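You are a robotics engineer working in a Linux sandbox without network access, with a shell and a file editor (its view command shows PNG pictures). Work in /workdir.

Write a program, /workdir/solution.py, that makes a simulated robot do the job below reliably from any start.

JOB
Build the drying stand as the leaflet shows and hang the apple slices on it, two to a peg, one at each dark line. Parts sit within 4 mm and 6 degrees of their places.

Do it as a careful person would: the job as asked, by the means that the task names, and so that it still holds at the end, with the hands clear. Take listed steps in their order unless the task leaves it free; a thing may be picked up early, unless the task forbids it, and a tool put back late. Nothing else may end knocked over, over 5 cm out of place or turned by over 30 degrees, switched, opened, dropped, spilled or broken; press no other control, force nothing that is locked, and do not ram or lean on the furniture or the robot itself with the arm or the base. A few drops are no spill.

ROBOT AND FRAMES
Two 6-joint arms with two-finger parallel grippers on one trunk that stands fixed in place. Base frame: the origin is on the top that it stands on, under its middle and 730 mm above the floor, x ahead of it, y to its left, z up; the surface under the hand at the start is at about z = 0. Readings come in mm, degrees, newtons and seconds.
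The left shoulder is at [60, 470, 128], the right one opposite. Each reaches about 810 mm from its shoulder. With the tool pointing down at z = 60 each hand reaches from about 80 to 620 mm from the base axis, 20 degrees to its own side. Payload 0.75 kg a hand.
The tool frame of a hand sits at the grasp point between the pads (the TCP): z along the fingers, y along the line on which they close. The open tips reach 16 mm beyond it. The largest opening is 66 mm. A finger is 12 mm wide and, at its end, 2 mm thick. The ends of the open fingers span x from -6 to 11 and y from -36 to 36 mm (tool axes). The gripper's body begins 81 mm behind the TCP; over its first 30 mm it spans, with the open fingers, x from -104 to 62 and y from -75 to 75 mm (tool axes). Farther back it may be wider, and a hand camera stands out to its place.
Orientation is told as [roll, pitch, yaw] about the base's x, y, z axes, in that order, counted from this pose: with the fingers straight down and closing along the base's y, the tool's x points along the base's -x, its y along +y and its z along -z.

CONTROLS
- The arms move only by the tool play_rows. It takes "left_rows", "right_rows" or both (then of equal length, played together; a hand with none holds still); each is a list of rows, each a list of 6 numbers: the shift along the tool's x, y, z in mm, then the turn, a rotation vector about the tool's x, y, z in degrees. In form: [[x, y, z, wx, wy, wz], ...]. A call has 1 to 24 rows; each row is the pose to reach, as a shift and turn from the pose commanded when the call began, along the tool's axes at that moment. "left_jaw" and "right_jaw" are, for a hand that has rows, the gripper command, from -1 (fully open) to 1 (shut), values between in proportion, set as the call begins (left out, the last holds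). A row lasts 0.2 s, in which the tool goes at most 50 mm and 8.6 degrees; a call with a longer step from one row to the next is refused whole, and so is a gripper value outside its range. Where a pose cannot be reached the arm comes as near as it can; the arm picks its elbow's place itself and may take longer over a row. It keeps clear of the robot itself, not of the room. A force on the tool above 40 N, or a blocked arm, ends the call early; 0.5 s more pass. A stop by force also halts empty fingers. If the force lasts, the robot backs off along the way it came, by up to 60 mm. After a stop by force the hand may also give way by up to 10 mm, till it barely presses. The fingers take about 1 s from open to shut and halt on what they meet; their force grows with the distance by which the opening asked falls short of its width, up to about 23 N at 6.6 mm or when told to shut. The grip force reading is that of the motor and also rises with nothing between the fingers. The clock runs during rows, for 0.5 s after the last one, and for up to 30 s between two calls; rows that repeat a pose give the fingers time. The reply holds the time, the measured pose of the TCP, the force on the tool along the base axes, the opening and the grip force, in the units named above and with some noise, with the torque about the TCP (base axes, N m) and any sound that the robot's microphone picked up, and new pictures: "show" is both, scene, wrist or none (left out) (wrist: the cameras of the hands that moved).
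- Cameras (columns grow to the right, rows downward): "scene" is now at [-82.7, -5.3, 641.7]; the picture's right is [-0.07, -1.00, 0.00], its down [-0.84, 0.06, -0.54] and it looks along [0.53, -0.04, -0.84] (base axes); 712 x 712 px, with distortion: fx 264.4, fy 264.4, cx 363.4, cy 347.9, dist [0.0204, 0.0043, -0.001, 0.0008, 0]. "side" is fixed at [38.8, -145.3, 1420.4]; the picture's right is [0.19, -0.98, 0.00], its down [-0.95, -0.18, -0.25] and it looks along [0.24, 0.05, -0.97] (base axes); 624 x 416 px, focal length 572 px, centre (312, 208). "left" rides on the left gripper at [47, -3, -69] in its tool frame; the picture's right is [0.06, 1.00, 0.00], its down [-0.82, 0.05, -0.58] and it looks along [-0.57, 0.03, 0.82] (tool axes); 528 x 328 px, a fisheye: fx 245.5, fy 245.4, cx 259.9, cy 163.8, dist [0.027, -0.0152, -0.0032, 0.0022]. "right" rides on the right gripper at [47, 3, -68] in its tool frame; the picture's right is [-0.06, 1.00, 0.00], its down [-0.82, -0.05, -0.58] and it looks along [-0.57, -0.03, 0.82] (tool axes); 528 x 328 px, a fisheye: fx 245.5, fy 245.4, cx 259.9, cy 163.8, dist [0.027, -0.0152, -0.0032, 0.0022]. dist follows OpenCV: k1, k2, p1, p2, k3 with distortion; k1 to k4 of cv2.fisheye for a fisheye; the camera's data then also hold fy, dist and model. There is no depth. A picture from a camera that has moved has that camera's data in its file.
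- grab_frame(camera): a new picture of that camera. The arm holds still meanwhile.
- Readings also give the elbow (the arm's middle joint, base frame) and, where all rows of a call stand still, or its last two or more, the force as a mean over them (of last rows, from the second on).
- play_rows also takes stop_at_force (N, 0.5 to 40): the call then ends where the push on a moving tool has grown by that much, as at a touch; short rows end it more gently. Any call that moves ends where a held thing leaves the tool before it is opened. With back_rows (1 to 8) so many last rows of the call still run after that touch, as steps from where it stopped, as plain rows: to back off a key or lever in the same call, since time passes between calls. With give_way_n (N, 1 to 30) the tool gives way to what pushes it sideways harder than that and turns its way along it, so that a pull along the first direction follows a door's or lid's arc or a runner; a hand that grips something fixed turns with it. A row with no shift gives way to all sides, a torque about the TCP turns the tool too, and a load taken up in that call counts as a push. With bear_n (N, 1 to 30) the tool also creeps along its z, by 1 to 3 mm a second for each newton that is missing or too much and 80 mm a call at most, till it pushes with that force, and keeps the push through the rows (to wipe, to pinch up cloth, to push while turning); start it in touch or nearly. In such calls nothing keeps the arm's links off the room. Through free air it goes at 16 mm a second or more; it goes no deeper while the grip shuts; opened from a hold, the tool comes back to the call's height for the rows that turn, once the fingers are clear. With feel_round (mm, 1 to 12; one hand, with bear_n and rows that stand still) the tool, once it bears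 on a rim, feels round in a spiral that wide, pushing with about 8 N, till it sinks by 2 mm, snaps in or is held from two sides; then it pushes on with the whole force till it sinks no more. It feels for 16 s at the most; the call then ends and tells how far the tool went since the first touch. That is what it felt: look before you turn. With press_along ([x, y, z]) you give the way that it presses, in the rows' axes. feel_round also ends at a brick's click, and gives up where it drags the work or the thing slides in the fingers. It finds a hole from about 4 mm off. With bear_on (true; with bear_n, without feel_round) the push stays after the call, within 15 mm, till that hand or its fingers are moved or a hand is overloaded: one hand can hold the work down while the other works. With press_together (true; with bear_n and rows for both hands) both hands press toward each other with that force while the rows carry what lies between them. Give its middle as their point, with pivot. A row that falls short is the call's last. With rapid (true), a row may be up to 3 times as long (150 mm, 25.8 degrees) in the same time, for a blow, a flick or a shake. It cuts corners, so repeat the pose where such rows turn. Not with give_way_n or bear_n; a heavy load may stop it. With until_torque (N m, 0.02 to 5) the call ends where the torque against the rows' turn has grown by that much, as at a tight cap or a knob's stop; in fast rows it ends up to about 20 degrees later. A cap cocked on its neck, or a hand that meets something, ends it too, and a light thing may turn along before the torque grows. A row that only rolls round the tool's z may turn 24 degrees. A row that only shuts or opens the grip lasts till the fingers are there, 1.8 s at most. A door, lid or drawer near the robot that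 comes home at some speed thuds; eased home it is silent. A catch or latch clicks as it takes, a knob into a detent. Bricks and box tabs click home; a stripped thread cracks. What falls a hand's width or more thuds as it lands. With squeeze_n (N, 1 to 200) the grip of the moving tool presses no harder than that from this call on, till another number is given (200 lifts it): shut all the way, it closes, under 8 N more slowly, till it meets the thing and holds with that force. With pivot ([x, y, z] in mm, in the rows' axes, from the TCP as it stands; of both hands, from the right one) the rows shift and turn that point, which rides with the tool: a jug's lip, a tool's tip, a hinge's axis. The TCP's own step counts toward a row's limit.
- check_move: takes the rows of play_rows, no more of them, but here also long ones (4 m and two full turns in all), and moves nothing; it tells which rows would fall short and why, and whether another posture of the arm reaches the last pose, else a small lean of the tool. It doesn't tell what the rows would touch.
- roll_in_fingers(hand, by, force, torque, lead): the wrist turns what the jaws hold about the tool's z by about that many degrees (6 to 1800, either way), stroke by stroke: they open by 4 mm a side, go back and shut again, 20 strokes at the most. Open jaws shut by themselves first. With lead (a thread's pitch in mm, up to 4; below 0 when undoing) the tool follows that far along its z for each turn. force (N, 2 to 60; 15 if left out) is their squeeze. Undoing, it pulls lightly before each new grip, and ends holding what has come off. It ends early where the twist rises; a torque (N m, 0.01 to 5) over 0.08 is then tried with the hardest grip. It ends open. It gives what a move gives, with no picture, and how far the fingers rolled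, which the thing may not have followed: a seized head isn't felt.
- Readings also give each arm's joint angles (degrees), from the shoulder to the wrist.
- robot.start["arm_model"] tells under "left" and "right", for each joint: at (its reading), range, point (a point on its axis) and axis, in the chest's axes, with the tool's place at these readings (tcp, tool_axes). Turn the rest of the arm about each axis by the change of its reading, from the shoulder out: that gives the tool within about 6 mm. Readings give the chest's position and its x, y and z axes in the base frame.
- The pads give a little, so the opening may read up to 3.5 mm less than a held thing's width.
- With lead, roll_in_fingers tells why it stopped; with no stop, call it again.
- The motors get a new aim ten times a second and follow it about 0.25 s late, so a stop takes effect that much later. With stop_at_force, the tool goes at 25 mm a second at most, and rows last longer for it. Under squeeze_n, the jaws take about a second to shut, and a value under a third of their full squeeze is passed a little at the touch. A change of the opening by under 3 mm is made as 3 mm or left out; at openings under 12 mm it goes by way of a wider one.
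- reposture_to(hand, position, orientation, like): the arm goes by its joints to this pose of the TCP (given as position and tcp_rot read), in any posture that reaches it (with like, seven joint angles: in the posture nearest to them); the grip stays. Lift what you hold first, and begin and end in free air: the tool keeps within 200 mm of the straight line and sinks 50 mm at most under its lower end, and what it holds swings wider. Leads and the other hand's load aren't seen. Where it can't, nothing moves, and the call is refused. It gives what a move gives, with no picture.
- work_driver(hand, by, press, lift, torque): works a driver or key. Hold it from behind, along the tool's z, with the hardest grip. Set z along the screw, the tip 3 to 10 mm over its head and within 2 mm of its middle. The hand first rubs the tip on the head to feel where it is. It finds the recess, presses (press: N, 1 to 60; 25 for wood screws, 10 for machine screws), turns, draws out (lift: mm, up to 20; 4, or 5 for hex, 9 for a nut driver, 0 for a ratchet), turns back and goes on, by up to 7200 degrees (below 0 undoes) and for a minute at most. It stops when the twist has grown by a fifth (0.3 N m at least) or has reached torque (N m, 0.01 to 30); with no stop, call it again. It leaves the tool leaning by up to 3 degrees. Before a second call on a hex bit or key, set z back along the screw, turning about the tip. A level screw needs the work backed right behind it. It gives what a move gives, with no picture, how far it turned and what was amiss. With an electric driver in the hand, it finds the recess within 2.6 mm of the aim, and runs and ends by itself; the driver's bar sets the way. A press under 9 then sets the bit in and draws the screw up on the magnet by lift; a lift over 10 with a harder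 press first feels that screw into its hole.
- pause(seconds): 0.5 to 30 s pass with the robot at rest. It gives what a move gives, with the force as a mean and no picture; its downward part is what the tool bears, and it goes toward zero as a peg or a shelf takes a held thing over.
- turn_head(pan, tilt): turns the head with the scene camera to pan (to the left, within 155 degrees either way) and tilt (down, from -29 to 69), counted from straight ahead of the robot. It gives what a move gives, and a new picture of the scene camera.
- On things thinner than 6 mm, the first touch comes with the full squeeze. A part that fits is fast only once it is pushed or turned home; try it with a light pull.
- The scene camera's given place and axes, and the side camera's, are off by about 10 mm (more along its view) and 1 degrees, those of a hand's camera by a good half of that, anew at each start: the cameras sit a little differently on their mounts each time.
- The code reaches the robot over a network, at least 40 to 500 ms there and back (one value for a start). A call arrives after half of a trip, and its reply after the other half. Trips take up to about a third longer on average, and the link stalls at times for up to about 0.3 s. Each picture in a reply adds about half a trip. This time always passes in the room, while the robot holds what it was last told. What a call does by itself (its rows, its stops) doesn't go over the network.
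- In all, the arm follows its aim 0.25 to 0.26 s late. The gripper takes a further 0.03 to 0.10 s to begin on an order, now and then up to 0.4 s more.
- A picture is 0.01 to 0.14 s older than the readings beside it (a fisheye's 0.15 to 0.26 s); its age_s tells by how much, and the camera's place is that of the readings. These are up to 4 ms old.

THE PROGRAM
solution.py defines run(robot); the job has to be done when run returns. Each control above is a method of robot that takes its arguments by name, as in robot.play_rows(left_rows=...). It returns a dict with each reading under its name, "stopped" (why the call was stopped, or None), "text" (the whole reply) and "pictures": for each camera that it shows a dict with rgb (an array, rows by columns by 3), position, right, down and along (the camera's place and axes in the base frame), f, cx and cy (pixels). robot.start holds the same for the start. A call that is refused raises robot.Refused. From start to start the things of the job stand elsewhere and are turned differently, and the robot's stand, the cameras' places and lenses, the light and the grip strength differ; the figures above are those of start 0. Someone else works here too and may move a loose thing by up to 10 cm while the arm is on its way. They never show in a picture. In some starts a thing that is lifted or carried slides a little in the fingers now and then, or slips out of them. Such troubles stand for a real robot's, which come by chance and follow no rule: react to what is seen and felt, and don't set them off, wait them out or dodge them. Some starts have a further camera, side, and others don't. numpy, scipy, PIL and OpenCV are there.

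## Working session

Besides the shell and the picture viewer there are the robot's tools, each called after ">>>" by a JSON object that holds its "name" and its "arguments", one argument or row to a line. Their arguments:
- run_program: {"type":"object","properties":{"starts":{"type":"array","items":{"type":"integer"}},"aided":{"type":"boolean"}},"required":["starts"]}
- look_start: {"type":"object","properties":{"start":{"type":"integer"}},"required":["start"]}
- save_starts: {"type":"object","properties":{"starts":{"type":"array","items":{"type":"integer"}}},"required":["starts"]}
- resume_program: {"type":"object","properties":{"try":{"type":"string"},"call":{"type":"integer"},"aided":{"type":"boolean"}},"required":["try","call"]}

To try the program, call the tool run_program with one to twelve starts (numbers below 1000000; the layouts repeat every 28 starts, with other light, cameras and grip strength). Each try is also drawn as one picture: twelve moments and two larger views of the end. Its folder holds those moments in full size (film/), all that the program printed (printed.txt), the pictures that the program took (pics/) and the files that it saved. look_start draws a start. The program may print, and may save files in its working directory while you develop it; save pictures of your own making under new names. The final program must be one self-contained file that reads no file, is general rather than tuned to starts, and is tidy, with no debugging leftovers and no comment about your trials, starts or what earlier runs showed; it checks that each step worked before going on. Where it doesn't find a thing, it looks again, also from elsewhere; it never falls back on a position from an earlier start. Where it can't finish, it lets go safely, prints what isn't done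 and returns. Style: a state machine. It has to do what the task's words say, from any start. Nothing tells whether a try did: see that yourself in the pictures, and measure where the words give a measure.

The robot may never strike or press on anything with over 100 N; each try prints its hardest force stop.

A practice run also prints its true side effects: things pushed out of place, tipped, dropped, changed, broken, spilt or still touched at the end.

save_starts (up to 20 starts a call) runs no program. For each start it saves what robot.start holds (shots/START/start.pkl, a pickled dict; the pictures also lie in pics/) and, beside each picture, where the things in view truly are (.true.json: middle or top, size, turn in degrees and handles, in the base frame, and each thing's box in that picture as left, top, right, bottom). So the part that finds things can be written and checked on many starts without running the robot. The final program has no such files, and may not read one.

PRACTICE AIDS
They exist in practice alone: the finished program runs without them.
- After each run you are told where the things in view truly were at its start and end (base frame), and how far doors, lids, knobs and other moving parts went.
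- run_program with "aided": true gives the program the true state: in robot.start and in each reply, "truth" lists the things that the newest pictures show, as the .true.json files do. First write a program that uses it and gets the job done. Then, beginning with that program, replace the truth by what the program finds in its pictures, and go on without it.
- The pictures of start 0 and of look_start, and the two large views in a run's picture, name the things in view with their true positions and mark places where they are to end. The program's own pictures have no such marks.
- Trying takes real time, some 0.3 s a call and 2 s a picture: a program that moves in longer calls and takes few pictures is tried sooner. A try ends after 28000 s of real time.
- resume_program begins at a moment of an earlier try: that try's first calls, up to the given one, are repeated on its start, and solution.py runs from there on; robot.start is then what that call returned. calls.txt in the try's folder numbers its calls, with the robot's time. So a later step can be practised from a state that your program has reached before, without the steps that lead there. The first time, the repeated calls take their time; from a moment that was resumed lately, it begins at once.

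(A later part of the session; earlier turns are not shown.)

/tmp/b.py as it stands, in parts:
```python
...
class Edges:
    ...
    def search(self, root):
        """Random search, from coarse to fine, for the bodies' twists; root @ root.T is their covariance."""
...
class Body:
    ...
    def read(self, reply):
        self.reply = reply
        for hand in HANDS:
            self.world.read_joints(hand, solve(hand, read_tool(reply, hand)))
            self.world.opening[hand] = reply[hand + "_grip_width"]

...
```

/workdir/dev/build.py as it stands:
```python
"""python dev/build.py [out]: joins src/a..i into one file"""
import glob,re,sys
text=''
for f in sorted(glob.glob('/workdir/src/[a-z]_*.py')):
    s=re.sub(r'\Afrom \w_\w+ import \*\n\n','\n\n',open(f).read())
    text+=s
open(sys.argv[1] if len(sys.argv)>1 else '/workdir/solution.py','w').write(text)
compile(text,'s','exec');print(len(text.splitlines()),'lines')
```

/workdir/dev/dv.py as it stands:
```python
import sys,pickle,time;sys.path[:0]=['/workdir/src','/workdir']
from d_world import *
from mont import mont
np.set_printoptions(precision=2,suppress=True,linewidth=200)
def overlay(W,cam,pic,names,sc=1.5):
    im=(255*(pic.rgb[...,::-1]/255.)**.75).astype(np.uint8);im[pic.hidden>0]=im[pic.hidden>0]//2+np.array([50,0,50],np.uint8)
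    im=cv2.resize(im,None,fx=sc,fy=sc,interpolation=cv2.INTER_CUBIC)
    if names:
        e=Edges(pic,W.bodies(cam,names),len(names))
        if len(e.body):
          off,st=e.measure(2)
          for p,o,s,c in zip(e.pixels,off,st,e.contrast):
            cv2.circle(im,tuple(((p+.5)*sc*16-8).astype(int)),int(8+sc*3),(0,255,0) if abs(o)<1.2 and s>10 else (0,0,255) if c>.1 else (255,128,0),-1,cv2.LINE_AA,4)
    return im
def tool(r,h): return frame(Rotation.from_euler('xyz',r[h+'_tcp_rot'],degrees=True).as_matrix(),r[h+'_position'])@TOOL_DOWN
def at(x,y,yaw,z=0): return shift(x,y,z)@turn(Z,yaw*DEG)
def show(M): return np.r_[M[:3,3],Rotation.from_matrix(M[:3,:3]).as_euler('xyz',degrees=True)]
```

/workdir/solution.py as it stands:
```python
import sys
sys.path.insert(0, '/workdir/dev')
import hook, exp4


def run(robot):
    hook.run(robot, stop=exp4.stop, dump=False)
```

```bash
cd /workdir; cp dev/stub.py solution.py; cat src/c_vision.py src/d_world.py
```

```text
from b_shapes import *

# ---------------------------------------------------------------- pictures and edges

def tint(rgb):
    logs = np.log(rgb + 5)
    return np.stack([logs[..., 0] - logs[..., 1], logs[..., 2] - logs[..., 1],
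                     0.4 * np.log((rgb.mean(-1) + 5) / 88)], -1)


def sample(image, pixels):
    """The image's values at these pixels, interpolated."""
    flat = pixels.astype(np.float32).reshape(len(pixels), -1, 2)
    values = cv2.remap(image, flat, None, cv2.INTER_LINEAR, borderMode=cv2.BORDER_REPLICATE)
    return values.reshape(pixels.shape[:-1] + image.shape[2:])


class Picture:
    """A picture with its lens, and a mask of what the robot hides in it."""

    def __init__(self, data):
        self.rgb = np.asarray(data["rgb"], np.float32)
        self.focal = np.array([data["f"], data.get("fy", data["f"])])
        self.centre = np.array([data["cx"], data["cy"]])
        self.lens = np.array(data.get("dist", np.zeros(5)), float)
        self.fisheye = data.get("model") == "fisheye"
        left, _, right = np.linalg.svd(np.c_[data["right"], data["down"], data["along"]])
        self.pose = frame(left @ right, data["position"])
        self.hidden = np.zeros(self.rgb.shape[:2], np.uint8)
        self.blurred = {}

    def tints(self, blur):
        if blur not in self.blurred:
            self.blurred[blur] = tint(cv2.GaussianBlur(self.rgb, (0, 0), blur)).astype(np.float32)
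        return self.blurred[blur]

    def pixels(self, points):
        """Where points of the camera's frame show."""
        k = self.lens
        if self.fisheye:
            radius = np.linalg.norm(points[..., :2], axis=-1, keepdims=True) + 1e-9
            angle = np.arctan2(radius, points[..., 2:])
            flat = points[..., :2] / radius * angle * np.polyval([*k[3::-1], 1], np.minimum(angle, 1.3) ** 2)
        else:
            flat = points[..., :2] / np.maximum(points[..., 2:], 1e-3)
            square = np.minimum((flat ** 2).sum(-1, keepdims=True), 5)
            flat = (flat * (np.polyval([k[4], k[1], k[0], 1], square) + 2 * (flat @ k[[3, 2]])[..., None])
                    + square * k[[3, 2]])
        return flat * self.focal + self.centre

    def rays(self, pixels):
        flat = (pixels - self.centre) / self.focal
        for _ in range(5):
            size = np.linalg.norm(flat, axis=-1, keepdims=True) + 1e-9
            rays = np.concatenate([flat, size / np.tan(size) if self.fisheye else np.ones_like(size)], -1)
            flat = flat + (pixels - self.pixels(rays)) / self.focal
        return unit(rays)

    def shows(self, points):
        """Which points of the camera's frame lie in the picture, clear of the mask."""
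        pixels = self.pixels(points)
        clipped = np.clip(pixels, 4, np.array(self.hidden.shape[::-1]) - 5)
        inside = (points[..., Z] > 8) & (clipped == pixels).all(-1)
        if self.fisheye:
            inside &= np.linalg.norm(pixels - self.centre, axis=-1) < self.hidden.shape[1] / 2 - 12
        return inside & (self.hidden[clipped[..., 1].astype(int), clipped[..., 0].astype(int)] == 0)

    def hide_fingers(self, view, opening):
        mask = np.zeros_like(self.hidden)
        height, width = mask.shape
        for side, corners in itertools.product((-1, 1), FINGER_HIDES):
            corners = on_finger(corners, side, opening)
            rim = np.concatenate([np.linspace(a, b, 8) for a, b in zip(corners[:-1], corners[1:])])
            rim = self.pixels(carry(view, rim))
            rim = np.r_[rim, [(width / 2 + side * width, 2 * height), (rim[0, 0], 2 * height)]]
            cv2.fillPoly(mask, [rim.astype(np.int32)], 1)
        self.hidden |= cv2.dilate(mask, np.ones((7, 7), np.uint8))


def slice_slide(picture, view):
    """How far a slice that is seen edge on has slid in its plane, if the two ends of its peel show."""
    eye = inverse(view)[:3, 3]
    if abs(eye[Y]) > 15:
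        return None
    eye, beyond = eye * (1, 0, 1), np.arange(-80, 81) * 0.1 * DEG
    ahead, half = np.arctan2(-eye[X], -eye[Z]), np.arcsin(min(SLICE_RADIUS / np.linalg.norm(eye), 0.9))
    rim = eye + SLICE_RADIUS / np.tan(half) * turn(Y, ahead + np.outer((-1, 1), half + beyond))[..., None, :3, Z]
    profile = sample(picture.rgb, picture.pixels(carry(view, rim + np.linspace((0, -1.5, 0), (0, 1.5, 0), 7)))).mean(2)
    red, beyond = tint(profile)[..., 0], beyond[6:-6]
    like_peel = np.clip((red[:, :-12] - red[:, 12:]) / 0.1, 0, 1) * np.clip(red[:, :-12] / 0.2 - 1, 0.3, 1)
    score = np.linalg.norm(profile[:, 9:-3] - profile[:, 3:-9], axis=2) * like_peel * np.exp(-(beyond / (5 * DEG)) ** 2)
    if score.max(1).min() < 15:
        return None
    first, second = beyond[score.argmax(1)]
    if min(first, second) > -1.05 * DEG:
        return np.zeros(3)
    return eye + SLICE_RADIUS / np.sin(half + (first + second) / 2) * turn(Y, ahead + (second - first) / 2)[:3, Z]


def cast(bodies, rays, shrink=0):
    """For rays of the camera: the depth and the number of the first body met (-1 for none)."""
    depth, first = np.full(len(rays), np.inf), np.full(len(rays), -1)
    for number, (shape, view) in enumerate(bodies):
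        middle = carry(view, [shape.middle])[0]
        near = np.nonzero(middle @ middle - np.maximum(rays @ middle, 0) ** 2 < shape.size ** 2)[0]
        if len(near):
            reach = shape.cast(inverse(view)[:3, 3], rays[near] @ view[:3, :3], shrink)
            closer = reach < depth[near]
            depth[near[closer]], first[near[closer]] = reach[closer], number
    return depth, first


class Edges:
    """The edge points that a picture should show of the first bodies of a list.

    Each has a normal that points out of its colour, the step in tint expected across it,
    its motion in the picture for a twist of its body, and how much it tells if it doesn't show.
    """

    def __init__(self, picture, bodies, count):
        self.picture = picture
        parts = [self.project(number, *bodies[number]) for number in range(count)]
        self.body, self.piece, colour, points, self.pixels, self.normal, marked, depth, self.motion = [
            np.concatenate(column) for column in zip(*parts)]
        self.range = np.linalg.norm(points, axis=1)
        edge_on = marked & (depth * self.range < 0.2 * picture.focal[0])
        clear = cast(bodies, unit(points), 0.25)[0] > self.range - 0.3
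        inner, outer = [cast(bodies, picture.rays(self.pixels + side * self.normal))[1] for side in (-1.5, 1.5)]
        flip = ~marked & (inner != self.body)
        self.normal[flip] *= -1
        clear &= ~flip | (outer == self.body)
        beyond = np.where(marked, self.body, np.where(flip, inner, outer))
        self.step = TINTS[colour] - TINTS[np.array([shape.colour for shape, _ in bodies] + [WHITE])[beyond]]
        self.telling = np.select([edge_on, beyond < 0], [0.1, 0.3], 1)
        for name in ("body", "piece", "pixels", "normal", "motion", "range", "step", "telling"):
            setattr(self, name, getattr(self, name)[clear])
        self.contrast = np.linalg.norm(self.step, axis=1)
        self.across = np.einsum("ni,nij->nj", self.normal, self.motion)

    def project(self, number, shape, view):
        points, along, valid = shape.outline(inverse(view)[:3, 3])
        seen, rotation = carry(view, points), view[:3, :3]
        pixels = self.picture.pixels(seen)
        tangent = self.picture.pixels(seen + along @ rotation.T * 0.1) - pixels
        stride = np.maximum(1, np.round(0.25 / (np.linalg.norm(tangent, axis=1) + 1e-6))).astype(int)
        keep = valid & self.picture.shows(seen) & (np.arange(len(points)) % stride == 0)
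        points, seen, pixels, inward = points[keep], seen[keep], pixels[keep], shape.inward[keep]
        slide = np.stack([self.picture.pixels(seen + 0.01 * axis) - pixels for axis in rotation.T], 2) / 0.01
        normal = unit(tangent[keep]) @ np.array([[0, 1.0], [-1, 0]])
        depth = np.einsum("ni,nij,nj->n", normal, slide, inward)
        normal[depth > 0] *= -1
        return (np.full(len(points), number), shape.piece[keep] + 1000 * number, shape.colours[keep], seen, pixels,
                normal, inward.any(1), abs(depth), np.concatenate([slide, np.cross(points[:, None], slide)], 2))

    def agreement(self, step):
        """From 0 to 1: how well steps in tint (points, tries, 3) fit the expected ones."""
        signed = np.einsum("nmc,nc->nm", step, self.step) / (0.45 * self.contrast ** 2 + 1e-6)[:, None]
        plain = np.exp(-(step[..., :2] ** 2).sum(-1) / 0.09)
        return np.where(self.contrast[:, None] > 0.1, np.clip(signed, 0, 1), plain)

    def measure(self, reach):
        """The offset along each normal to the best edge within reach, and that edge's strength."""
        steps = np.arange(-reach - 2.5, reach + 2.6, 0.5)
        tangent = self.normal @ np.array([[0, -1.0], [1, 0]])
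        grid = (self.pixels[:, None, None] + steps[:, None, None] * self.normal[:, None, None]
                + np.array([-1.5, -0.5, 0.5, 1.5])[:, None] * tangent[:, None, None])
        profile = sample(self.picture.rgb, grid).mean(2)
        slope = np.linalg.norm(profile[:, 6:-2] - profile[:, 2:-6], axis=2)
        tints = tint(profile)
        strength = (slope * self.agreement(tints[:, :-8] - tints[:, 8:]))[:, 1:-1]
        before, at, after, steps = slope[:, :-2], slope[:, 1:-1], slope[:, 2:], steps[5:-5]
        strength = strength * ((at >= before) & (at > after))
        best = (np.sqrt(strength) * np.exp(-(steps / reach) ** 2)).argmax(1)
        before, at, after, strength = [a[np.arange(len(best)), best] for a in (before, at, after, strength)]
        return steps[best] + np.clip((before - after) / np.minimum(before + after - 2 * at, -1e-6) / 4, -0.3, 0.3), strength

    def crowded(self):
        """Which points have a parallel edge close by that could be taken for them."""
        a, b = cKDTree(self.pixels).query_pairs(5.5, output_type="ndarray").T
        facing = (self.normal[a] * self.normal[b]).sum(1)
        apart = abs(((self.pixels[a] - self.pixels[b]) * self.normal[a]).sum(1))
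        close = (abs(facing) > 0.9) & (apart > 0.8) & (apart < 3.5)
        crowded = np.zeros(len(self.pixels), bool)
        for one, other in ((a, b), (b, a)):
            alike = (self.step[one] * self.step[other]).sum(1) * facing > 0.3 * self.contrast[one] ** 2
            crowded[one[close & (alike | (self.contrast[one] < 0.1))]] = True
        return crowded

    def search(self, root):
        """Random search, from coarse to fine, for the bodies' twists; root @ root.T is their covariance."""
        pick = np.nonzero(self.contrast > 0.1)[0]
        pick = pick[::max(1, len(pick) // 200)]
        if len(pick) < 8:
            return np.zeros(len(root))
        motion = self.motion[pick] @ root.reshape(-1, 6, len(root))[self.body[pick]]
        sizes, ways = np.linalg.eigh(np.einsum("nia,nib->ab", motion, motion) / len(pick))
        sizes, ways = np.sqrt(np.maximum(sizes[-7:], 1e-9)), ways[:, -7:]
        motion, normal = motion @ ways, self.normal[pick, None]
        expected = self.step[pick] / (0.6 * self.contrast[pick, None] ** 2)
        tries = np.r_[[0 * sizes], RANDOM.normal(0, 1.2, (1500, len(sizes)))]
        for scale in (8, 4, 4, 2, 2, 1, 1):
            if scale > sizes[-1]:
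                continue
            tints = self.picture.tints(0.4 + 0.5 * scale)
            pixels = self.pixels[pick, None] + np.swapaxes(motion @ tries.T, 1, 2)
            step = sample(tints, pixels - (scale + 0.5) * normal) - sample(tints, pixels + (scale + 0.5) * normal)
            score = np.clip(np.einsum("nmc,nc->nm", step, expected), -0.3, 1).mean(0) - 0.004 * (tries ** 2).sum(1)
            best = tries[np.argsort(-score)[:20]]
            jitter = RANDOM.normal(size=(500, len(sizes))) * np.minimum(0.5, 0.45 * scale / sizes)
            tries = np.r_[best, np.repeat(best, 25, 0) + jitter]
        return root @ ways @ tries[0]

    def information(self, offset, weight, count):
        """The normal equations for the bodies' twists. Each model edge may be off as a whole by a little."""
        rows = np.zeros((len(offset), count, 6))
        rows[np.arange(len(offset)), self.body] = self.across
        rows = np.c_[rows.reshape(len(offset), -1), offset]
        member = np.unique(self.piece)[:, None] == self.piece
        bias = 0.2 ** 2 + (0.12 * self.picture.focal[0] * member.sum(1) / (member @ self.range)) ** 2
        sums = member @ (rows * weight[:, None])
        normal = rows.T * weight @ rows - sums.T / (1 / bias + member @ weight) @ sums
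        return normal[:-1, :-1], normal[:-1, -1]
from c_vision import *

# ---------------------------------------------------------------- what is known of the room

STRAY = spread(0.6, 0.15)
ARM_ERROR = np.r_[np.array([1, 1, 1, 1.3, 1.6, 2]) * DEG, np.full(12, 0.4 * DEG), np.full(6, 0.3),
                  1, 1, 1, np.full(3, 0.3 * DEG), np.sqrt(np.diag(STRAY))]
MODEL_ERROR = spread(0.08, 0.06)
IN_PLACE = 0.55


class World:
    """A Kalman filter over the arms' errors and the poses of cameras and things, each on its parent."""

    def __init__(self):
        self.cov, self.slot = np.zeros((0, 0)), {}
        self.parent, self.seat = {}, {}
        self.head, self.joints, self.opening = np.eye(4), {}, {}
        self.lay_table(2000.0 * np.array([(-1, -1), (-1, 1), (1, 1), (1, -1)]))
        self.error = {hand: np.zeros(len(ARM_ERROR)) for hand in HANDS}
        for hand in HANDS:
            self.reset(hand, np.diag(ARM_ERROR ** 2))

    def lay_table(self, outline):
        """Takes these for the corners of the table top."""
        self.outline = outline
        self.table = block_shape((*np.sort(outline, 0).reshape(2, 2, 2).mean(1).T, (-40, -10)), colour=TABLE)

    def reset(self, name, cov):
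        if name not in self.slot:
            self.slot[name] = slice(len(self.cov), len(self.cov) + len(cov))
            self.cov = np.pad(self.cov, (0, len(cov)))
        slot = self.slot[name]
        self.cov[slot] = self.cov[:, slot] = 0
        self.cov[slot, slot] = cov

    def put(self, name, parent, seat, cov):
        """Takes it that a thing sits so on its parent (None for the table)."""
        self.parent[name], self.seat[name] = parent, seat
        self.reset(name, cov)

    def loosen(self, name, cov):
        end = self.slot[name].stop
        self.cov[end - 6:end, end - 6:end] += cov

    def turn_round(self, name):
        """Turns a thing half round about its z, with all that is known of its place."""
        half, slot = turn(Z, np.pi), self.slot[name]
        self.seat[name] = self.seat[name] @ half
        self.cov[slot] = adjoint(half) @ self.cov[slot]
        self.cov[:, slot] = self.cov[:, slot] @ adjoint(half).T

    def children(self, name):
        return [child for child in self.things() if self.parent[child] == name]

    def family(self, name):
        return [name] + [member for child in self.children(name) for member in self.family(child)]

    def things(self):
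        return [name for name in self.seat if kind_of(name) in SHAPES]

    def read_joints(self, hand, joints):
        """The arm's unmodelled error fades, and a new one grows, as it moves on."""
        if hand in self.joints:
            distance, angle = gap(forward(hand, self.joints[hand]), forward(hand, joints))
            kept, end = np.exp(-(distance + 3.5 * angle) / 150), self.slot[hand].stop
            self.error[hand] = np.r_[self.error[hand][:-6], kept * self.error[hand][-6:]]
            self.cov[end - 6:end] *= kept
            self.cov[:, end - 6:end] *= kept
            self.loosen(hand, (1 - kept ** 2) * STRAY)
        self.joints[hand] = joints

    @staticmethod
    def error_terms(hand, joints):
        return np.hstack([np.diag(term) for term in (np.ones(6), np.sin(joints), np.cos(joints), sag(hand, joints))])

    def true_tool(self, hand, joints):
        """Where the tool truly is when the joints read so."""
        error, stand = self.error[hand], shift(*SHOULDER[hand])
        tool = forward(hand, joints + self.error_terms(hand, joints) @ error[:-12])
        return stand @ twist(error[-12:-6]) @ inverse(stand) @ tool @ twist(error[-6:])

    def joints_for(self, hand, tool):
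        """What the joints must read for the tool to be truly there."""
        joints = solve(hand, tool)
        for _ in range(4):
            step = np.linalg.solve(jacobian(hand, joints) + 1e-9 * np.eye(6),
                                   untwist(inverse(self.true_tool(hand, joints)) @ tool))
            joints = joints + np.clip(step, -0.3, 0.3)
        return joints

    def pose(self, name):
        if name in HANDS:
            return self.true_tool(name, self.joints[name])
        if name in (None, "head"):
            return self.head if name else np.eye(4)
        return self.pose(self.parent[name]) @ self.seat[name]

    def poses(self, names):
        known = {}

        def pose(name):
            if name not in known:
                known[name] = pose(self.parent[name]) @ self.seat[name] if name in self.seat else self.pose(name)
            return known[name]

        return [pose(name) for name in names]

    def sensitivity(self, name):
        """The twist of a pose, in its own frame, for each error of the filter."""
        if name in self.seat:
            matrix = adjoint(inverse(self.seat[name])) @ self.sensitivity(self.parent[name])
            matrix[:, self.slot[name]] = np.eye(6)
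            return matrix
        matrix = np.zeros((6, len(self.cov)))
        if name in HANDS:
            joints = self.joints[name]
            stand = inverse(forward(name, joints)) @ shift(*SHOULDER[name])
            matrix[:, self.slot[name]] = np.c_[jacobian(name, joints) @ self.error_terms(name, joints),
                                               adjoint(stand), np.eye(6)]
        return matrix

    def relative_sensitivity(self, names, base):
        own, (base_pose, *poses) = self.sensitivity(base), self.poses([base] + names)
        return np.concatenate([self.sensitivity(name) - adjoint(inverse(pose) @ base_pose) @ own
                               for name, pose in zip(names, poses)])

    def doubt(self, name, base, point=(0, 0, 0)):
        """Standard deviations of a thing's point and of its turn (degrees) in its own axes, as seen from base."""
        matrix = adjoint(shift(*np.negative(point))) @ self.relative_sensitivity([name], base)
        return np.sqrt(np.diag(matrix @ self.cov @ matrix.T)) / np.repeat([1, DEG], 3)

    def state(self):
        return dict(self.parent), dict(self.seat), dict(self.error), dict(self.slot), self.cov.copy()

    def restore(self, state):
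        *tables, cov = state
        self.parent, self.seat, self.error, self.slot = map(dict, tables)
        self.cov = cov.copy()

    def correct(self, state, change):
        _, seats, errors, _, _ = state
        self.seat = {name: seat @ twist(change[self.slot[name]]) for name, seat in seats.items()}
        self.error = {hand: error + change[self.slot[hand]] for hand, error in errors.items()}

    def has_room(self, kind, pose, others):
        """Whether a thing could be there without lying within these others or within the table."""
        points = carry(pose, SHAPES[kind].filling(150))
        depths = [SHAPES[kind_of(name)].distance(carry(inverse(at), points)) for name, at in zip(others, self.poses(others))]
        return (np.min([points[:, Z], *depths], 0) < -1.5).mean() < 0.04

    def arm_bodies(self, hand):
        tool = self.pose(hand)
        frames = links(hand, solve(hand, tool))
        return [(gripper_shape(round(self.opening[hand])), tool), (UPPER_ARM_SHAPE, frames[1]), (FOREARM_SHAPE, frames[2])]

    def bodies(self, camera, names):
        """Shapes and poses in the camera's frame: first those named, then all that may lie before or behind them."""
        names = names + [name for name in self.things() if name not in names]
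        eye, *poses = self.poses([camera] + names)
        bodies = [(open_fingers_shape(self.opening[name]) if name in HANDS else SHAPES[kind_of(name)], pose)
                  for name, pose in zip(names, poses)]
        bodies += [body for hand in self.joints if hand != self.parent[camera] for body in self.arm_bodies(hand)]
        return [(shape, inverse(eye) @ pose) for shape, pose in bodies + [(self.table, np.eye(4))]]

    def match(self, camera, picture, names, least=IN_PLACE):
        """Fits the things to the picture and learns from those that show where they should.

        Returns, for each thing with enough of its edges in view, the share of them that was found.
        """
        start, count = self.state(), len(names)
        matrix = self.relative_sensitivity(names, camera)
        prior = matrix @ self.cov @ matrix.T + np.kron(np.eye(count), MODEL_ERROR)
        edges = Edges(picture, self.bodies(camera, names), count)
        if len(edges.body) < 8:
            return {}
        firmness = np.linalg.inv(prior)
        gain = self.cov @ matrix.T @ firmness
        change, support, trusted = gain @ edges.search(np.linalg.cholesky(prior)), {}, np.ones(count)
        for reach in (5, 3, 2, 2):
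            self.correct(start, change)
            edges = Edges(picture, self.bodies(camera, names), count)
            if len(edges.body) < 8:
                self.restore(start)
                return {}
            offset, strength = edges.measure(reach)
            worth = np.minimum(strength / 25, 1) ** 2 * np.where(edges.crowded(), 0.1, 1) / 0.5 ** 2
            so_far, residual = matrix @ change, offset
            for _ in range(4):
                weight = worth * trusted[edges.body] / (1 + (residual / (0.3 * reach)) ** 2) ** 1.5
                normal, right = edges.information(offset, weight, count)
                twists = np.linalg.solve(normal + firmness, right + normal @ so_far)
                residual = offset - (edges.across * (twists - so_far).reshape(count, 6)[edges.body]).sum(1)
            change = gain @ twists
            if reach == 2:
                found = (abs(residual) < np.maximum(1.2, 0.55 * picture.focal[0] / edges.range)) & (strength > 10)
                counts = np.clip(edges.contrast / 0.35, 0.1, 1) * np.where(found, 1, edges.telling)
                due = np.bincount(edges.body, counts, count)
                share = np.bincount(edges.body, counts * found, count) / np.maximum(due, 1e-6)
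                trusted = (share >= least) * trusted
                support = {name: share[i] for i, name in enumerate(names) if due[i] >= 6}
        self.correct(start, change)
        self.cov = self.cov - gain @ (prior - np.linalg.inv(normal + firmness)) @ gain.T
        self.cov = (self.cov + self.cov.T) / 2
        return support

    def choose(self, camera, picture, name, parent, seats, cov):
        """Tries a thing, with all that it bears, on each of these seats and keeps the best fit."""
        start, best = self.state(), (-1, None, {})
        for seat in seats:
            self.restore(start)
            self.put(name, parent, seat, cov)
            support = self.match(camera, picture, self.family(name), 0.3)
            best = max(best, (sum(support.values()), self.state(), support), key=lambda entry: entry[0])
        self.restore(best[1])
        return best[2]
```

```bash
cd /workdir; cat src/e_search.py
```

```text
from d_world import *

# ---------------------------------------------------------------- finding things afresh

MORE_TINTS = ((BLUE, (-0.3, 0.36, 0.05)), (PEEL, (0.9, -0.15, -0.05)), (BLACK, (-0.04, 0.12, -0.12)))
FAINT_EDGE = 0.02
LABEL = [(x, y, BOARD_TOP) for x, y in ((-56, -68), (56, -68), (56, -52), (-56, -52))]
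LOOKALIKES = {WOOD: (SHADE, FLESH), FLESH: (PEEL, WOOD), BLUE: (FLESH, PEEL), BROWN: (WOOD, SHADE)}


def lying(kind, *attitudes):
    """For each attitude, the pose in which a thing rests on the table, with its middle over the origin."""
    corners = [carry(attitude, SHAPES[kind].bounds) for attitude in attitudes]
    return [shift(*-np.r_[ends.mean(0)[:2], ends[:, Z].min()]) @ attitude for ends, attitude in zip(corners, attitudes)]


UPRIGHT, ON_SIDE, ON_END = np.eye(4), turn(X, np.pi / 2), turn(Y, np.pi / 2)
LYING = {"mast": lying("mast", UPRIGHT, ON_SIDE, ON_END), "bar": lying("bar", UPRIGHT, ON_SIDE),
         "slice": lying("slice", ON_SIDE), **{kind: lying(kind, UPRIGHT) for kind in ("peg", "foot", "rest", "rack")}}
FLIPS = {kind: shift(*SHAPES[kind].middle) @ turn(X, np.array(angles)) @ shift(*-SHAPES[kind].middle)
         for kind, angles in {"mast": (0, np.pi), "peg": (0, np.pi), "bar": (0,), "slice": (0,)}.items()}


def resting(kind):
    """The ways in which a loose part may lie: on the table or on the board; a slice may also stand in the rack."""
    ways = LYING[kind] + [shift(z=BOARD_TOP) @ way for way in LYING[kind]]
    return ways + [shift(z=SLICE_RADIUS + 7)] * (kind == "slice")


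class Search:
    """Finds things anywhere in a picture by their colours; what is known already is blanked out."""

    def __init__(self, picture, eye):
        self.picture, self.eye, self.open = picture, eye, picture.hidden == 0
        tints = picture.tints(0.6) + TINTS[TABLE] - self.table_tint()
        colours, samples = zip(*enumerate(TINTS), *MORE_TINTS)
        self.colours = np.array(colours)[np.argmin([((tints - np.float32(s)) ** 2).sum(-1) for s in samples], 0)]
        self.fresh = np.zeros(self.open.shape, np.uint8)

    def pixels(self, points):
        return self.picture.pixels(carry(inverse(self.eye), points))

    def on_level(self, pixels, height):
        rays = self.picture.rays(pixels) @ self.eye[:3, :3].T
        return self.eye[:3, 3] + rays * ((height - self.eye[Z, 3]) / np.minimum(rays[:, Z], -0.05))[:, None]

    def spots(self):
        """Where the rays of every fourth row and column meet the table's level."""
        rows, columns = np.mgrid[:self.open.shape[0]:4, :self.open.shape[1]:4]
        return self.on_level(np.c_[columns.ravel(), rows.ravel()], 0)[:, :2].reshape(*rows.shape, 2)

    def table_tint(self):
        """The tint that the table has in this picture, judged from the part right before the robot."""
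        near = (abs(self.spots() - (300, 0)) < (300, 500)).all(-1) & self.open[::4, ::4]
        tints, usual = self.picture.tints(0.6)[::4, ::4][near], TINTS[TABLE]
        for bound in (0.5, 0.3, 0.15, 0.15):
            alike = np.linalg.norm((tints - usual)[:, :2], axis=1) < bound
            usual = np.median(tints[alike], 0) if alike.any() else usual
        return usual

    def patch(self, colour, least):
        """Where the larger patches of a colour would lie on the table."""
        mask = cv2.morphologyEx(((self.colours == colour) & self.open).astype(np.uint8), cv2.MORPH_OPEN, np.ones((7, 7)))
        _, labels, stats, _ = cv2.connectedComponentsWithStats(mask)
        areas = stats[:, cv2.CC_STAT_AREA] * (np.arange(len(stats)) > 0)
        rows, columns = np.nonzero((areas > max(200, least * areas.max()))[labels])
        return self.on_level(np.c_[columns, rows], 0)[:, :2].astype(np.float32)

    def table_outline(self):
        """The corners of the table top, as far as the picture shows it."""
        return cv2.boxPoints(cv2.minAreaRect(self.patch(TABLE, 0.05)))

    def leaflet(self):
        """The leaflet's pose, from the long edge of its white face that is nearest to the camera."""
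        spots = self.patch(WHITE, 0.3)
        if not len(spots):
            return None
        corners = cv2.approxPolyDP(cv2.convexHull(spots), 8, True)[:, 0]
        a, b = max(zip(corners, np.roll(corners, -1, 0)), key=lambda ends: ends[0][Y] - ends[1][Y])
        half = SHAPES["leaflet"].bounds[1]
        return shift(*b) @ turn(Z, np.arctan2(*(b - a)[::-1])) @ shift(-half[X], half[Y])

    def keep_to(self, outline):
        inside = (inside_outline(outline, self.spots()) > 15).astype(np.uint8)
        self.open &= cv2.resize(inside, self.open.shape[::-1]) > 0

    def covered(self, world, names):
        """Which pixels these things take up, with a margin."""
        mask = np.zeros(self.open.shape, np.uint8)
        for name, pose in zip(names, world.poses(names)):
            for low, high in SHAPES[kind_of(name)].hull:
                points = self.pixels(carry(pose, list(itertools.product(*np.linspace(low - 3, high + 3, 5).T))))
                cv2.fillConvexPoly(mask, cv2.convexHull(np.clip(points, -3000, 3000).round().astype(np.int32)), 1)
        return cv2.dilate(mask, np.ones((3, 3))) > 0

    def blank(self, world, names):
        self.open &= ~self.covered(world, names)

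    def blank_for(self, kind, world, known):
        """Blanks out what could be taken for a thing of this kind. On the board, only new edges can tell of it."""
        colour = SHAPES[kind].colour
        self.keep_to(world.outline)
        self.blank(world, [name for name in known if SHAPES[kind_of(name)].colour in (colour, WHITE, *LOOKALIKES[colour])])
        old = self.picture.hidden | self.covered(world, [name for name in known if name != "foot"])
        edges = Edges(self.picture, [(SHAPES["foot"], inverse(self.eye) @ world.pose("foot"))], 1)
        old[tuple(edges.pixels.round().astype(int).T[::-1])] = 1
        cv2.fillConvexPoly(old, self.pixels(carry(world.pose("foot"), LABEL)).clip(-3000, 3000).astype(np.int32), 1)
        self.fresh = self.covered(world, ["foot"]) & (cv2.dilate(old, np.ones((5, 5))) == 0) & (self.colours != TABLE)

    def has_colour(self, shape, pose):
        """Whether most of what shows of a thing at this pose has the thing's colour."""
        points = carry(inverse(self.eye) @ pose, shape.filling(150))
        columns, rows = self.picture.pixels(points[self.picture.shows(points)]).round().astype(int).T
        return np.isin(self.colours[rows, columns], (shape.colour, *LOOKALIKES[shape.colour])).sum() > 0.7 * len(rows)

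    def rater(self, shape):
        """A function that tells, with some blur, how much the picture speaks for a thing at each of many poses."""
        odds = (((self.colours == shape.colour) + np.float32(0.6) * np.isin(self.colours, LOOKALIKES[shape.colour])) * self.open
                - (self.colours == TABLE) * (self.picture.hidden == 0))
        down, right = np.gradient(self.picture.tints(0.6)[..., 2])
        grain = (right + 1j * down) ** 2 / np.maximum(right ** 2 + down ** 2, FAINT_EDGE ** 2) * self.fresh
        maps = np.pad(np.dstack([odds, grain.real, grain.imag])[1:-1, 1:-1], ((1, 1), (1, 1), (0, 0))).astype(np.float32)
        solid = np.r_[shape.filling(80), RANDOM.choice(shape.points, 80)]
        lengths = np.bincount(shape.piece)[shape.piece]
        rim = RANDOM.choice(np.nonzero(lengths > 0.4 * lengths.max())[0], 80)

        def rate(poses, blur):
            blurred, views = cv2.GaussianBlur(maps, (0, 0), blur), inverse(self.eye) @ poses
            score = sample(blurred, self.picture.pixels(carry(views, solid)))[..., 0].mean(1)
            if self.fresh.any():
                points, along = carry(views, shape.points[rim]), shape.along[rim] @ np.swapaxes(views[:, :3, :3], 1, 2)
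                points += shape.radius[rim, None] * unit(np.cross(along, points))
                pixels = self.picture.pixels(points)
                tangent = unit(self.picture.pixels(points + 0.1 * along) - pixels) @ (1, -1j)
                score -= (sample(blurred, pixels) @ (0, 1, 1j) * tangent ** 2).real.mean(1)
            return score

        return rate


def find(searches, kind, ways, count=1, loose=0, near=None):
    """For each way to lie, the best poses of a thing that is shifted and turned; if loose, also raised and tilted.

    The search starts from the thing's colour in the first picture, and from all round a point that it may be near.
    """
    shape, first, found = SHAPES[kind], searches[0], []
    raters, centre = [search.rater(shape) for search in searches], shift(*-shape.middle)
    freedom = np.array([1, 1, loose, loose, loose, 1]) / np.repeat([1, shape.size], 3)
    spots = np.argwhere((first.colours == shape.colour) & first.open)[:, ::-1]
    for way in ways if len(spots) or near is not None else ():
        tries = turn(Z, RANDOM.uniform(-np.pi, np.pi, 5000)) @ way
        shown = carry(tries, RANDOM.choice(shape.points, (len(tries), 1)))[:, 0]
        seeds = [first.on_level(RANDOM.choice(spots, len(tries)), shown[:, Z])] if len(spots) else []
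        seeds += [] if near is None else [RANDOM.normal(near, 70, shown.shape)]
        tries = np.concatenate([shift(*(seed - shown)[:, :2].T) @ tries for seed in seeds]) @ inverse(centre)
        for scale in (25, 15, 10, 6, 4, 3, 2, 1):
            scores = sum(rate(tries @ centre, 0.6 + 0.1 * scale) for rate in raters)
            chosen = distinct(tries[:, :3, 3], scores, 15 + scale if scale > 1 else 0.7 * shape.size, 25)
            best, tries = tries[chosen], np.repeat(tries[chosen], 30, 0)
            steps = twist(RANDOM.normal(0, scale * freedom, (len(tries), 6)))
            tries = np.r_[best, frame(steps[:, :3, :3] @ tries[:, :3, :3], steps[:, :3, 3] + tries[:, :3, 3])]
        found += list(zip(scores[chosen], best @ centre))[:count]
    return [pose for _, pose in sorted(found, key=lambda entry: -entry[0])]


def distinct(places, scores, apart, count):
    """The numbers of the best scores whose places lie apart from each other."""
    chosen, scores = [], scores.copy()
    while len(chosen) < count and scores.max() > -np.inf:
        chosen.append(scores.argmax())
        scores[np.linalg.norm(places - places[chosen[-1]], axis=1) < apart] = -np.inf
    return chosen


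def inside_outline(outline, points):
    """How far points lie inside each side of a convex outline, at the least."""
    sides = unit(np.roll(outline, 1, 0) - outline) @ np.array([[0, 1.0], [-1, 0]])
    sides *= np.sign(((outline.mean(0) - outline) * sides).sum(1))[:, None]
    return ((points[..., None, :2] - outline) * sides).sum(-1).min(-1)
```

```bash
cd /workdir; python dev/build.py /tmp/b.py; python - <<'E'
import ast,re,collections
s=open('/tmp/b.py').read();t=ast.parse(s)
uses=collections.Counter()
for n in ast.walk(t):
    if isinstance(n,ast.Name) and isinstance(n.ctx,ast.Load): uses[n.id]+=1
    if isinstance(n,ast.Attribute) and isinstance(n.ctx,ast.Load): uses[n.attr]+=1
    if isinstance(n,ast.keyword) and n.arg: uses['kw:'+n.arg]+=1
states=set(re.search(r'"PREPARE.*?DONE"',s,re.S).group(0).replace('"','').lower().split())
for n in ast.walk(t):
    if isinstance(n,(ast.FunctionDef,ast.ClassDef)) and not uses[n.name] and n.name not in states|{'__init__','run'}: print('unused def',n.name,n.lineno)
    if isinstance(n,ast.Attribute) and isinstance(n.ctx,ast.Store) and not uses[n.attr]: print('unused attr',n.attr,n.lineno)
    if isinstance(n,ast.FunctionDef):
        loads={m.id for m in ast.walk(n) if isinstance(m,ast.Name) and isinstance(m.ctx,ast.Load)}
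        for m in ast.walk(n):
            if isinstance(m,ast.Name) and isinstance(m.ctx,ast.Store) and m.id not in loads and m.id!='_': print('unused local',n.name,m.id,m.lineno)
        for a in n.args.args:
            if a.arg not in loads and a.arg!='self': print('unused arg',n.name,a.arg)
for n in t.body:
    if isinstance(n,ast.Assign):
        for m in ast.walk(n):
            if isinstance(m,ast.Name) and isinstance(m.ctx,ast.Store) and not uses[m.id] and m.id!='_': print('unused global',m.id,m.lineno)
print('long lines',sorted(((len(l),i+1) for i,l in enumerate(s.splitlines()) if len(l)>124),reverse=True))
E
grep -n "travel(\|options\|\.doubt(" /tmp/b.py | cut -c1-170; grep -n -i "debug\|trial\|start [0-9]\|run [0-9]\|open(\|pickle\|print(" /tmp/b.py | cut -c1-160; grep -n "\.doubt(" dev/hook.py
```

```text
2313 lines
unused local choose world 2003
long lines [(139, 1434), (133, 1565), (131, 1278), (130, 2260), (128, 1175), (128, 1041), (127, 2313), (127, 1579), (127, 1433), (127, 1350), (126, 1864), (126, 1825), (126, 462), (125, 2019), (125, 856)]
1274:    def play(self, hand, commands, **options):
1280:                                           **(options if first + 24 >= len(commands) else {})))
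1286:    def follow(self, hand, postures, speed, free=True, **options):
1303:        self.play(hand, paced(hand, np.array(commands), speed) + [commands[-1]] * 2, **options)
1307:    def slide(self, hand, tool, speed=12, free=True, **options):
1310:        self.follow(hand, [self.world.joints_for(hand, pose) for pose in between(start, tool)], speed, free, **options)
1333:    def travel(self, hand, tool, ignore=(), **options):
1342:                    28 if world.children(hand) else 40, **options)
1785:                    self.body.travel(hand, tool)
1822:            self.body.travel(hand, PARKED[hand])
1829:        body.travel(hand, world.pose(name) @ hold @ shift(z=-60))
1981:                body.travel(hand, tool)
2041:        body.travel(giver, meeting[0])
2054:        self.body.travel(self.hand, self.aim(self.place.depth + STAND_OFF))
2284:            body.travel(hand, shift(z=LIFT) @ pose @ inverse(world.seat[self.part]))
1686:            print(f"Trouble in {self.state.name}: {trouble}")
2313:    print("Not done: " + ", ".join(job.undone()) if job.undone() else "The stand is built and all slices hang at their lines.")
```

```bash
cd /workdir; python dev/sm.py 033_start115 | cut -c1-300 | tail -14; grep -n -B22 -A6 "Trouble in PUSH" runs/033_start117/log.txt | grep -v "^[0-9]*-      c" | cut -c1-170; cd dev; python lk.py 033_start115 1.3 2 303 304 331 388
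```

```text
c346 i4 R lt69, [ 0.1 0.8 -0.1 -0.6 0. 0.2]
c386 i1 R lt68, [ 0.1 -1.4 -0. 0.2 0. -0.1]
c417 i3 R lt69, [-0.4 -1.4 -0.3 0. 0. -2.2]
c450 o2 R lt24, [-0. 1. -0. -0.2 0. -0.3]
c481 o4 R lt23, [-0.8 1.4 -0.3 1.4 -0. 1.3]
c514 o1 R lt
   !! Trouble in THREAD: the slice3 is not where it should be <m304 c536 r s3:0.18>
    RECOVER WITHDRAW42, lt23, unseen<m331 c562 r s3:0.45> CHECK [-0.3 -2.3 -0.7 -0.7 -0. -2.4]
c566 o3 R lt24, [ 0. 1.2 0. 0.6 -0. 0.4] INSPECT CHECK [ 0.7 2.2 -0.3 -0.1 -0. -0. ] [ 1. 2.2 -0.5 -0.8 0. 0. ] [ 0.7 1.5 0.1 -1.2 -0. -0.1] CHECK [ 0.1 -3.2 -0.3 -2.2 -0. -1.9] [ 0.5 -2.1 -0.4 -0.5 0. -2. ] [ 0.1 -2.3 -0.3 -0.7 0. -2.2]
c616 ADJUST o1 
   !! Trouble in ADJUST: the slice3 is not where it should be <m388 c620 r foot:0.99 bar:0.94 p0:0.86 s1:0.69 s3:0.44 s2:0.75 p2:1.00 s7:0.77 p3:1.00 s4:0.86 s6:0.86>
    RECOVER CHECK [-0.3 -2.1 -0.6 -0.6 -0. -2.5]
   !! undone []
   
300-   m157 c198 l foot:0.83 mast:0.93 bar:0.79
301-   m158 c198 l p1:0.95
302-== c201 t392 real408 PUSH peg1 hole 3 left
303-push [  3.  -19.7   1.3   1.1  -1.4  -0.6]
304-   m159 c203 l foot:0.81 mast:0.91 bar:0.95
305-   m160 c203 l p1:0.95
306-     [  1.9 -12.6   0.4  -3.5   0.9  -1. ] [-2.4, 9.5, 0.9]
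307-== c203 t395 real412 PUSH peg1 hole 3 left
308-push [  1.9 -12.6   0.4  -3.5   0.9  -1. ]
309-   m161 c205 l foot:0.91 mast:0.94 bar:0.95 p2:0.66
310-   m162 c205 l p1:0.90
311-     [ 0.7 -4.4  0.5 -1.4  0.6  0.1] [-3.1, 8.3, 1.0]
312-== c205 t399 real418 PUSH peg1 hole 3 left
313-push [ 0.7 -4.4  0.5 -1.4  0.6  0.1]
314-   m163 c207 l foot:0.77 mast:0.83 bar:0.89 p2:0.10
315-   m164 c207 l p1:0.94
316-     [ 1.8 -3.3  2.6  2.9  0.6 -0.5] [-2.8, 11.1, 2.0]
317-   m165 c210 l foot:0.74 mast:0.86 bar:0.87 p2:0.00
318-   m166 c210 l p1:0.93
319-     [ 2.1 -3.8  2.8  3.3  0.3 -0.4] [-1.0, 1.3, 3.3]
320-== c210 t411 real432 PUSH peg1 hole 3 left
321-push [ 2.1 -3.8  2.8  3.3  0.3 -0.4]
322:Trouble in PUSH: the left arm can't reach there
323-== c210 t411 real432 RECOVER peg1 hole 3 left
324-== c214 t417 real438 WITHDRAW peg1 hole 3 left
325-== c214 t417 real438 RELEASE peg1 hole 3 left
327-   m167 c218 l foot:0.98 mast:0.92 bar:0.81 p1:0.98 p2:0.94 p3:0.89
328-seated [ 0.  -2.8  0.1  2.5 -0.  -1.2]Traceback (most recent call last):
  File "/workdir/dev/lk.py", line 14, in <module>
    W,cam,p,names,after,truth=load(run,int(a.rstrip('rnb')))
                              ~~~~^^^^^^^^^^^^^^^^^^^^^^^^^^
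  File "/workdir/dev/lk.py", line 6, in load
    before,cam,pf,names,after,truth=pickle.load(open(f'{d}/lk/m{m:03d}.pkl','rb'));W=pickle.loads(before)
                                                ~~~~^^^^^^^^^^^^^^^^^^^^^^^^^^^^^
FileNotFoundError: [Errno 2] No such file or directory: '/workdir/runs/033_start115/lk/m331.pkl'
```

```bash
cd /workdir; grep -n -B14 -A22 "Trouble in THREAD" runs/033_start115/log.txt | grep -v "^[0-9]*-      c" | cut -c1-170; ls runs/033_start115/lk | grep "^m3[0-3]" | tr '\n' ' '; cd dev; python lk.py 033_start115 1.3 2 301 304 306 388
```

```text
667-   m296 c528 r foot:0.95 bar:0.84 p0:0.86 s1:0.88 s0:0.67 p3:1.00
668-   m297 c528 r s3:0.85
669-== c528 t1011 real1023 LINE_UP slice3 outer line of peg 1 right
671-   m298 c530 r foot:0.95 bar:0.83 p0:0.84 s1:0.83 s0:0.73 p3:1.00
672-   m299 c530 r s3:0.82
673-   m300 c533 r foot:0.98 bar:0.77 p0:0.85 s1:0.86 s0:0.88 p2:1.00 p3:1.00
674-   m301 c533 r s3:0.45
675-== c534 t1018 real1036 THREAD slice3 outer line of peg 1 right
676-push [ -0.3 -36.3   6.8   0.2   0.1  -0. ]
678-   m302 c536 r foot:0.98 bar:0.83 p0:0.84 s1:0.93 p2:0.97 p3:1.00 s6:1.00
679-   m303 c536 r s3:0.21
680-   m304 c536 r s3:0.18
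681:Trouble in THREAD: the slice3 is not where it should be
682-== c536 t1020 real1041 RECOVER slice3 outer line of peg 1 right
683-== c540 t1026 real1048 WITHDRAW slice3 outer line of peg 1 right
684-   m305 c543 r foot:0.98 bar:0.80 p0:0.80 s1:0.90 s0:0.86 p2:1.00 p3:1.00
685-   m306 c543 r s3:0.62
686-     [  1.6 -41.7   6.1  -0.   -0.4   0.5] [4.5, 4.0, 0.8]
688-== c544 t1032 real1056 LINE_UP slice3 outer line of peg 1 right
690-   m307 c546 r foot:0.96 bar:0.83 p0:0.85 s1:0.86 s0:0.75 p3:1.00
691-   m308 c546 r s3:0.82
692-   m309 c549 r foot:0.96 bar:0.78 p0:0.76 s1:0.89 p2:1.00 p3:1.00
693-   m310 c549 r s3:0.48
694-== c551 t1041 real1067 THREAD slice3 outer line of peg 1 right
695-push [ -0.9 -36.4   6.9  -0.2   0.2  -0. ]
697-   m311 c553 r foot:1.00 bar:0.87 p0:0.84 s1:0.92 p2:1.00 p3:1.00 s6:1.00
698-   m312 c553 r s3:0.33
699-   m313 c553 r s3:0.14
700-     [  0.7 -23.    4.6   0.3   0.2   0.1] [-4.2, -4.5, -2.5]
702-   m314 c555 r foot:1.00 bar:0.94 p0:0.91 s1:0.92 s2:1.00 p2:0.93 p3:1.00 s6:0.94
m300.pkl m301.pkl m302.pkl m303.pkl m304.pkl m305.pkl m306.pkl m307.pkl m308.pkl m309.pkl m310.pkl m311.pkl m312.pkl m313.pkl m314.pkl m315.pkl m316.pkl m317.pkl m332.pkl m333.pkl m334.pkl m335.pkl m336.pkl m337.pkl m338.pkl m339.pkl 
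```

View /workdir/v/a.png

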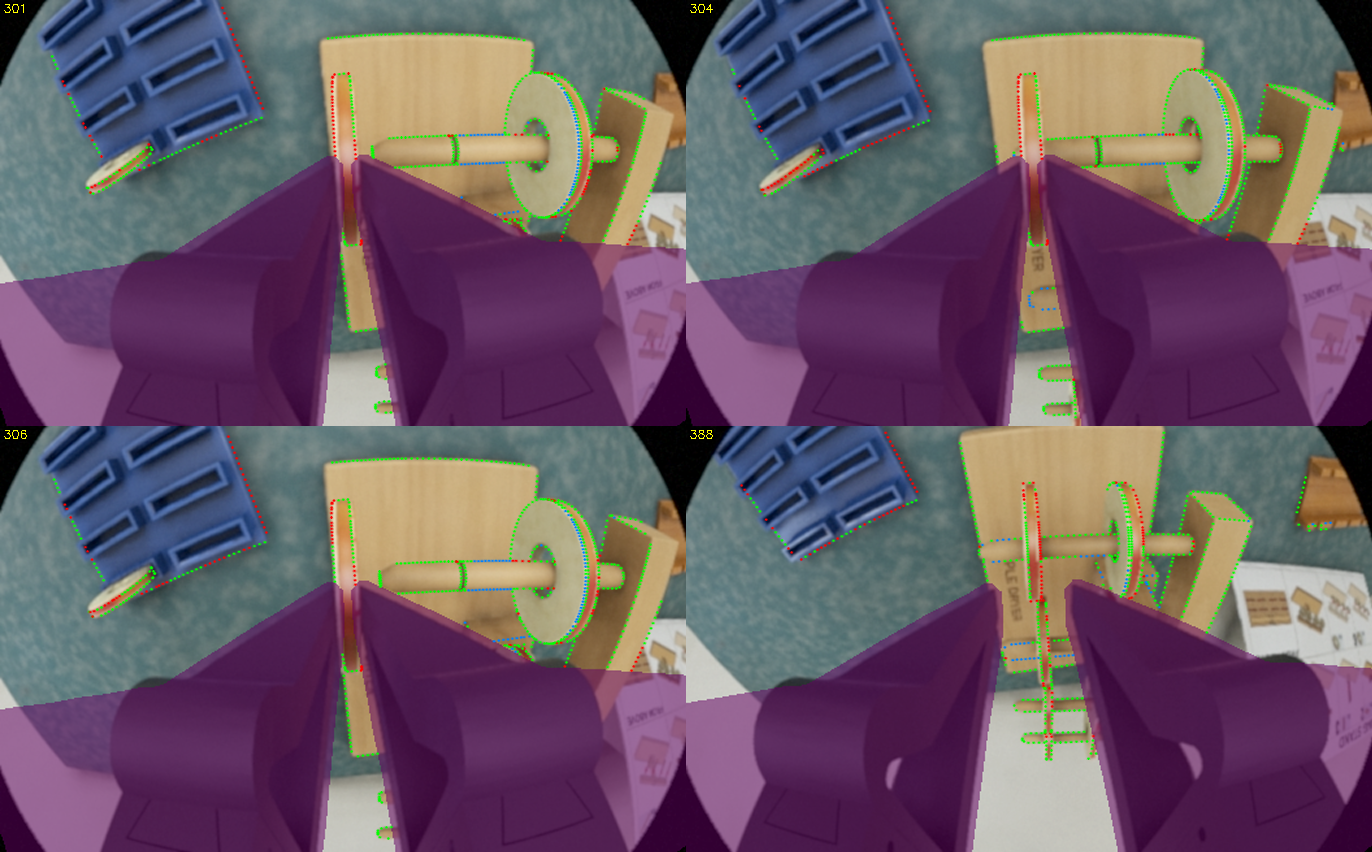

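```bash
cd /workdir; cat dev/ed.py; awk 'length>125{print FILENAME": "FNR": "$0}' src/*.py
```

```text
def sub(p,*pairs):
    p='/workdir/src/'+p if '/' not in p else p
    s=open(p).read()
    for a,b in pairs:
        if isinstance(a,tuple): a=s[s.index(a[0]):s.index(a[1],s.index(a[0])) if a[1] else None]
        assert s.count(a)==1,(p,a,s.count(a))
        s=s.replace(a,b)
    open(p,'w').write(s)
src/b_shapes.py: 297:         shape.box((x[0], x[1] + 12 * (far == 72)), side * (opening / 2 + np.array([0.1 * near, y[1]])), (16 - near, 16 - far))
src/e_search.py: 118:         odds = (((self.colours == shape.colour) + np.float32(0.6) * np.isin(self.colours, LOOKALIKES[shape.colour])) * self.open
src/f_plan.py: 73:             costs = 30 + np.linalg.norm((nodes[:, None] - nodes) * JOINT_LEVERS, axis=-1) * (1 + tightness[:, None] + tightness)
src/g_arms.py: 72:             rows = [untwist(step) / np.repeat([1, DEG], 3) for step in inverse(forward(hand, drive.command)) @ forward(hand, part)]
src/g_arms.py: 144:         self.play(hand, [self.drives[hand].command] * 5, squeeze_n=squeeze, **{hand + "_jaw": max(1 - 2 * opening / OPEN, -1)})
src/h_grips.py: 60:             for y in (-21, -34, -74) for side in (-90, 90) for lean in (-35, -20, 0, 15, 30, 38, 45, 60) for short in (6, 12)],
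src/h_grips.py: 61:     "slice": [make_grip((0, 0, 21), 0, lean, short, 8, 24, cost) for lean, short, cost in ((-30, 9, 2), (0, 9, 0), (30, 9, 2), (0, 13, 4))]
src/h_grips.py: 192:     room = np.min([inside_outline(world.outline, spots)] + [SHAPES[kind_of(other)].distance(carry(inverse(world.pose(other)), spots))
src/h_grips.py: 206:                       for tilt in (0, 20, 40, 60) for way in range(0, 360, 30 if tilt else 360) for roll in range(0, 360, 30)])
src/i_job.py: 213:         """Comes up to the part as planned, looking on the way, and shuts the fingers on it. Tells what it sat on, and how."""
src/i_job.py: 252:         return plan_putting(world, self.hand, self.part, self.grip, self.place, world.pose(self.base), self.misses[self.goal])
src/i_job.py: 648:                 world.put(name, None, pose @ flip, around(shape.middle, doubt + spread(0.04 * np.ptp(shape.bounds, axis=0), 0.3)))
src/i_job.py: 701:     print("Not done: " + ", ".join(job.undone()) if job.undone() else "The stand is built and all slices hang at their lines.")
```

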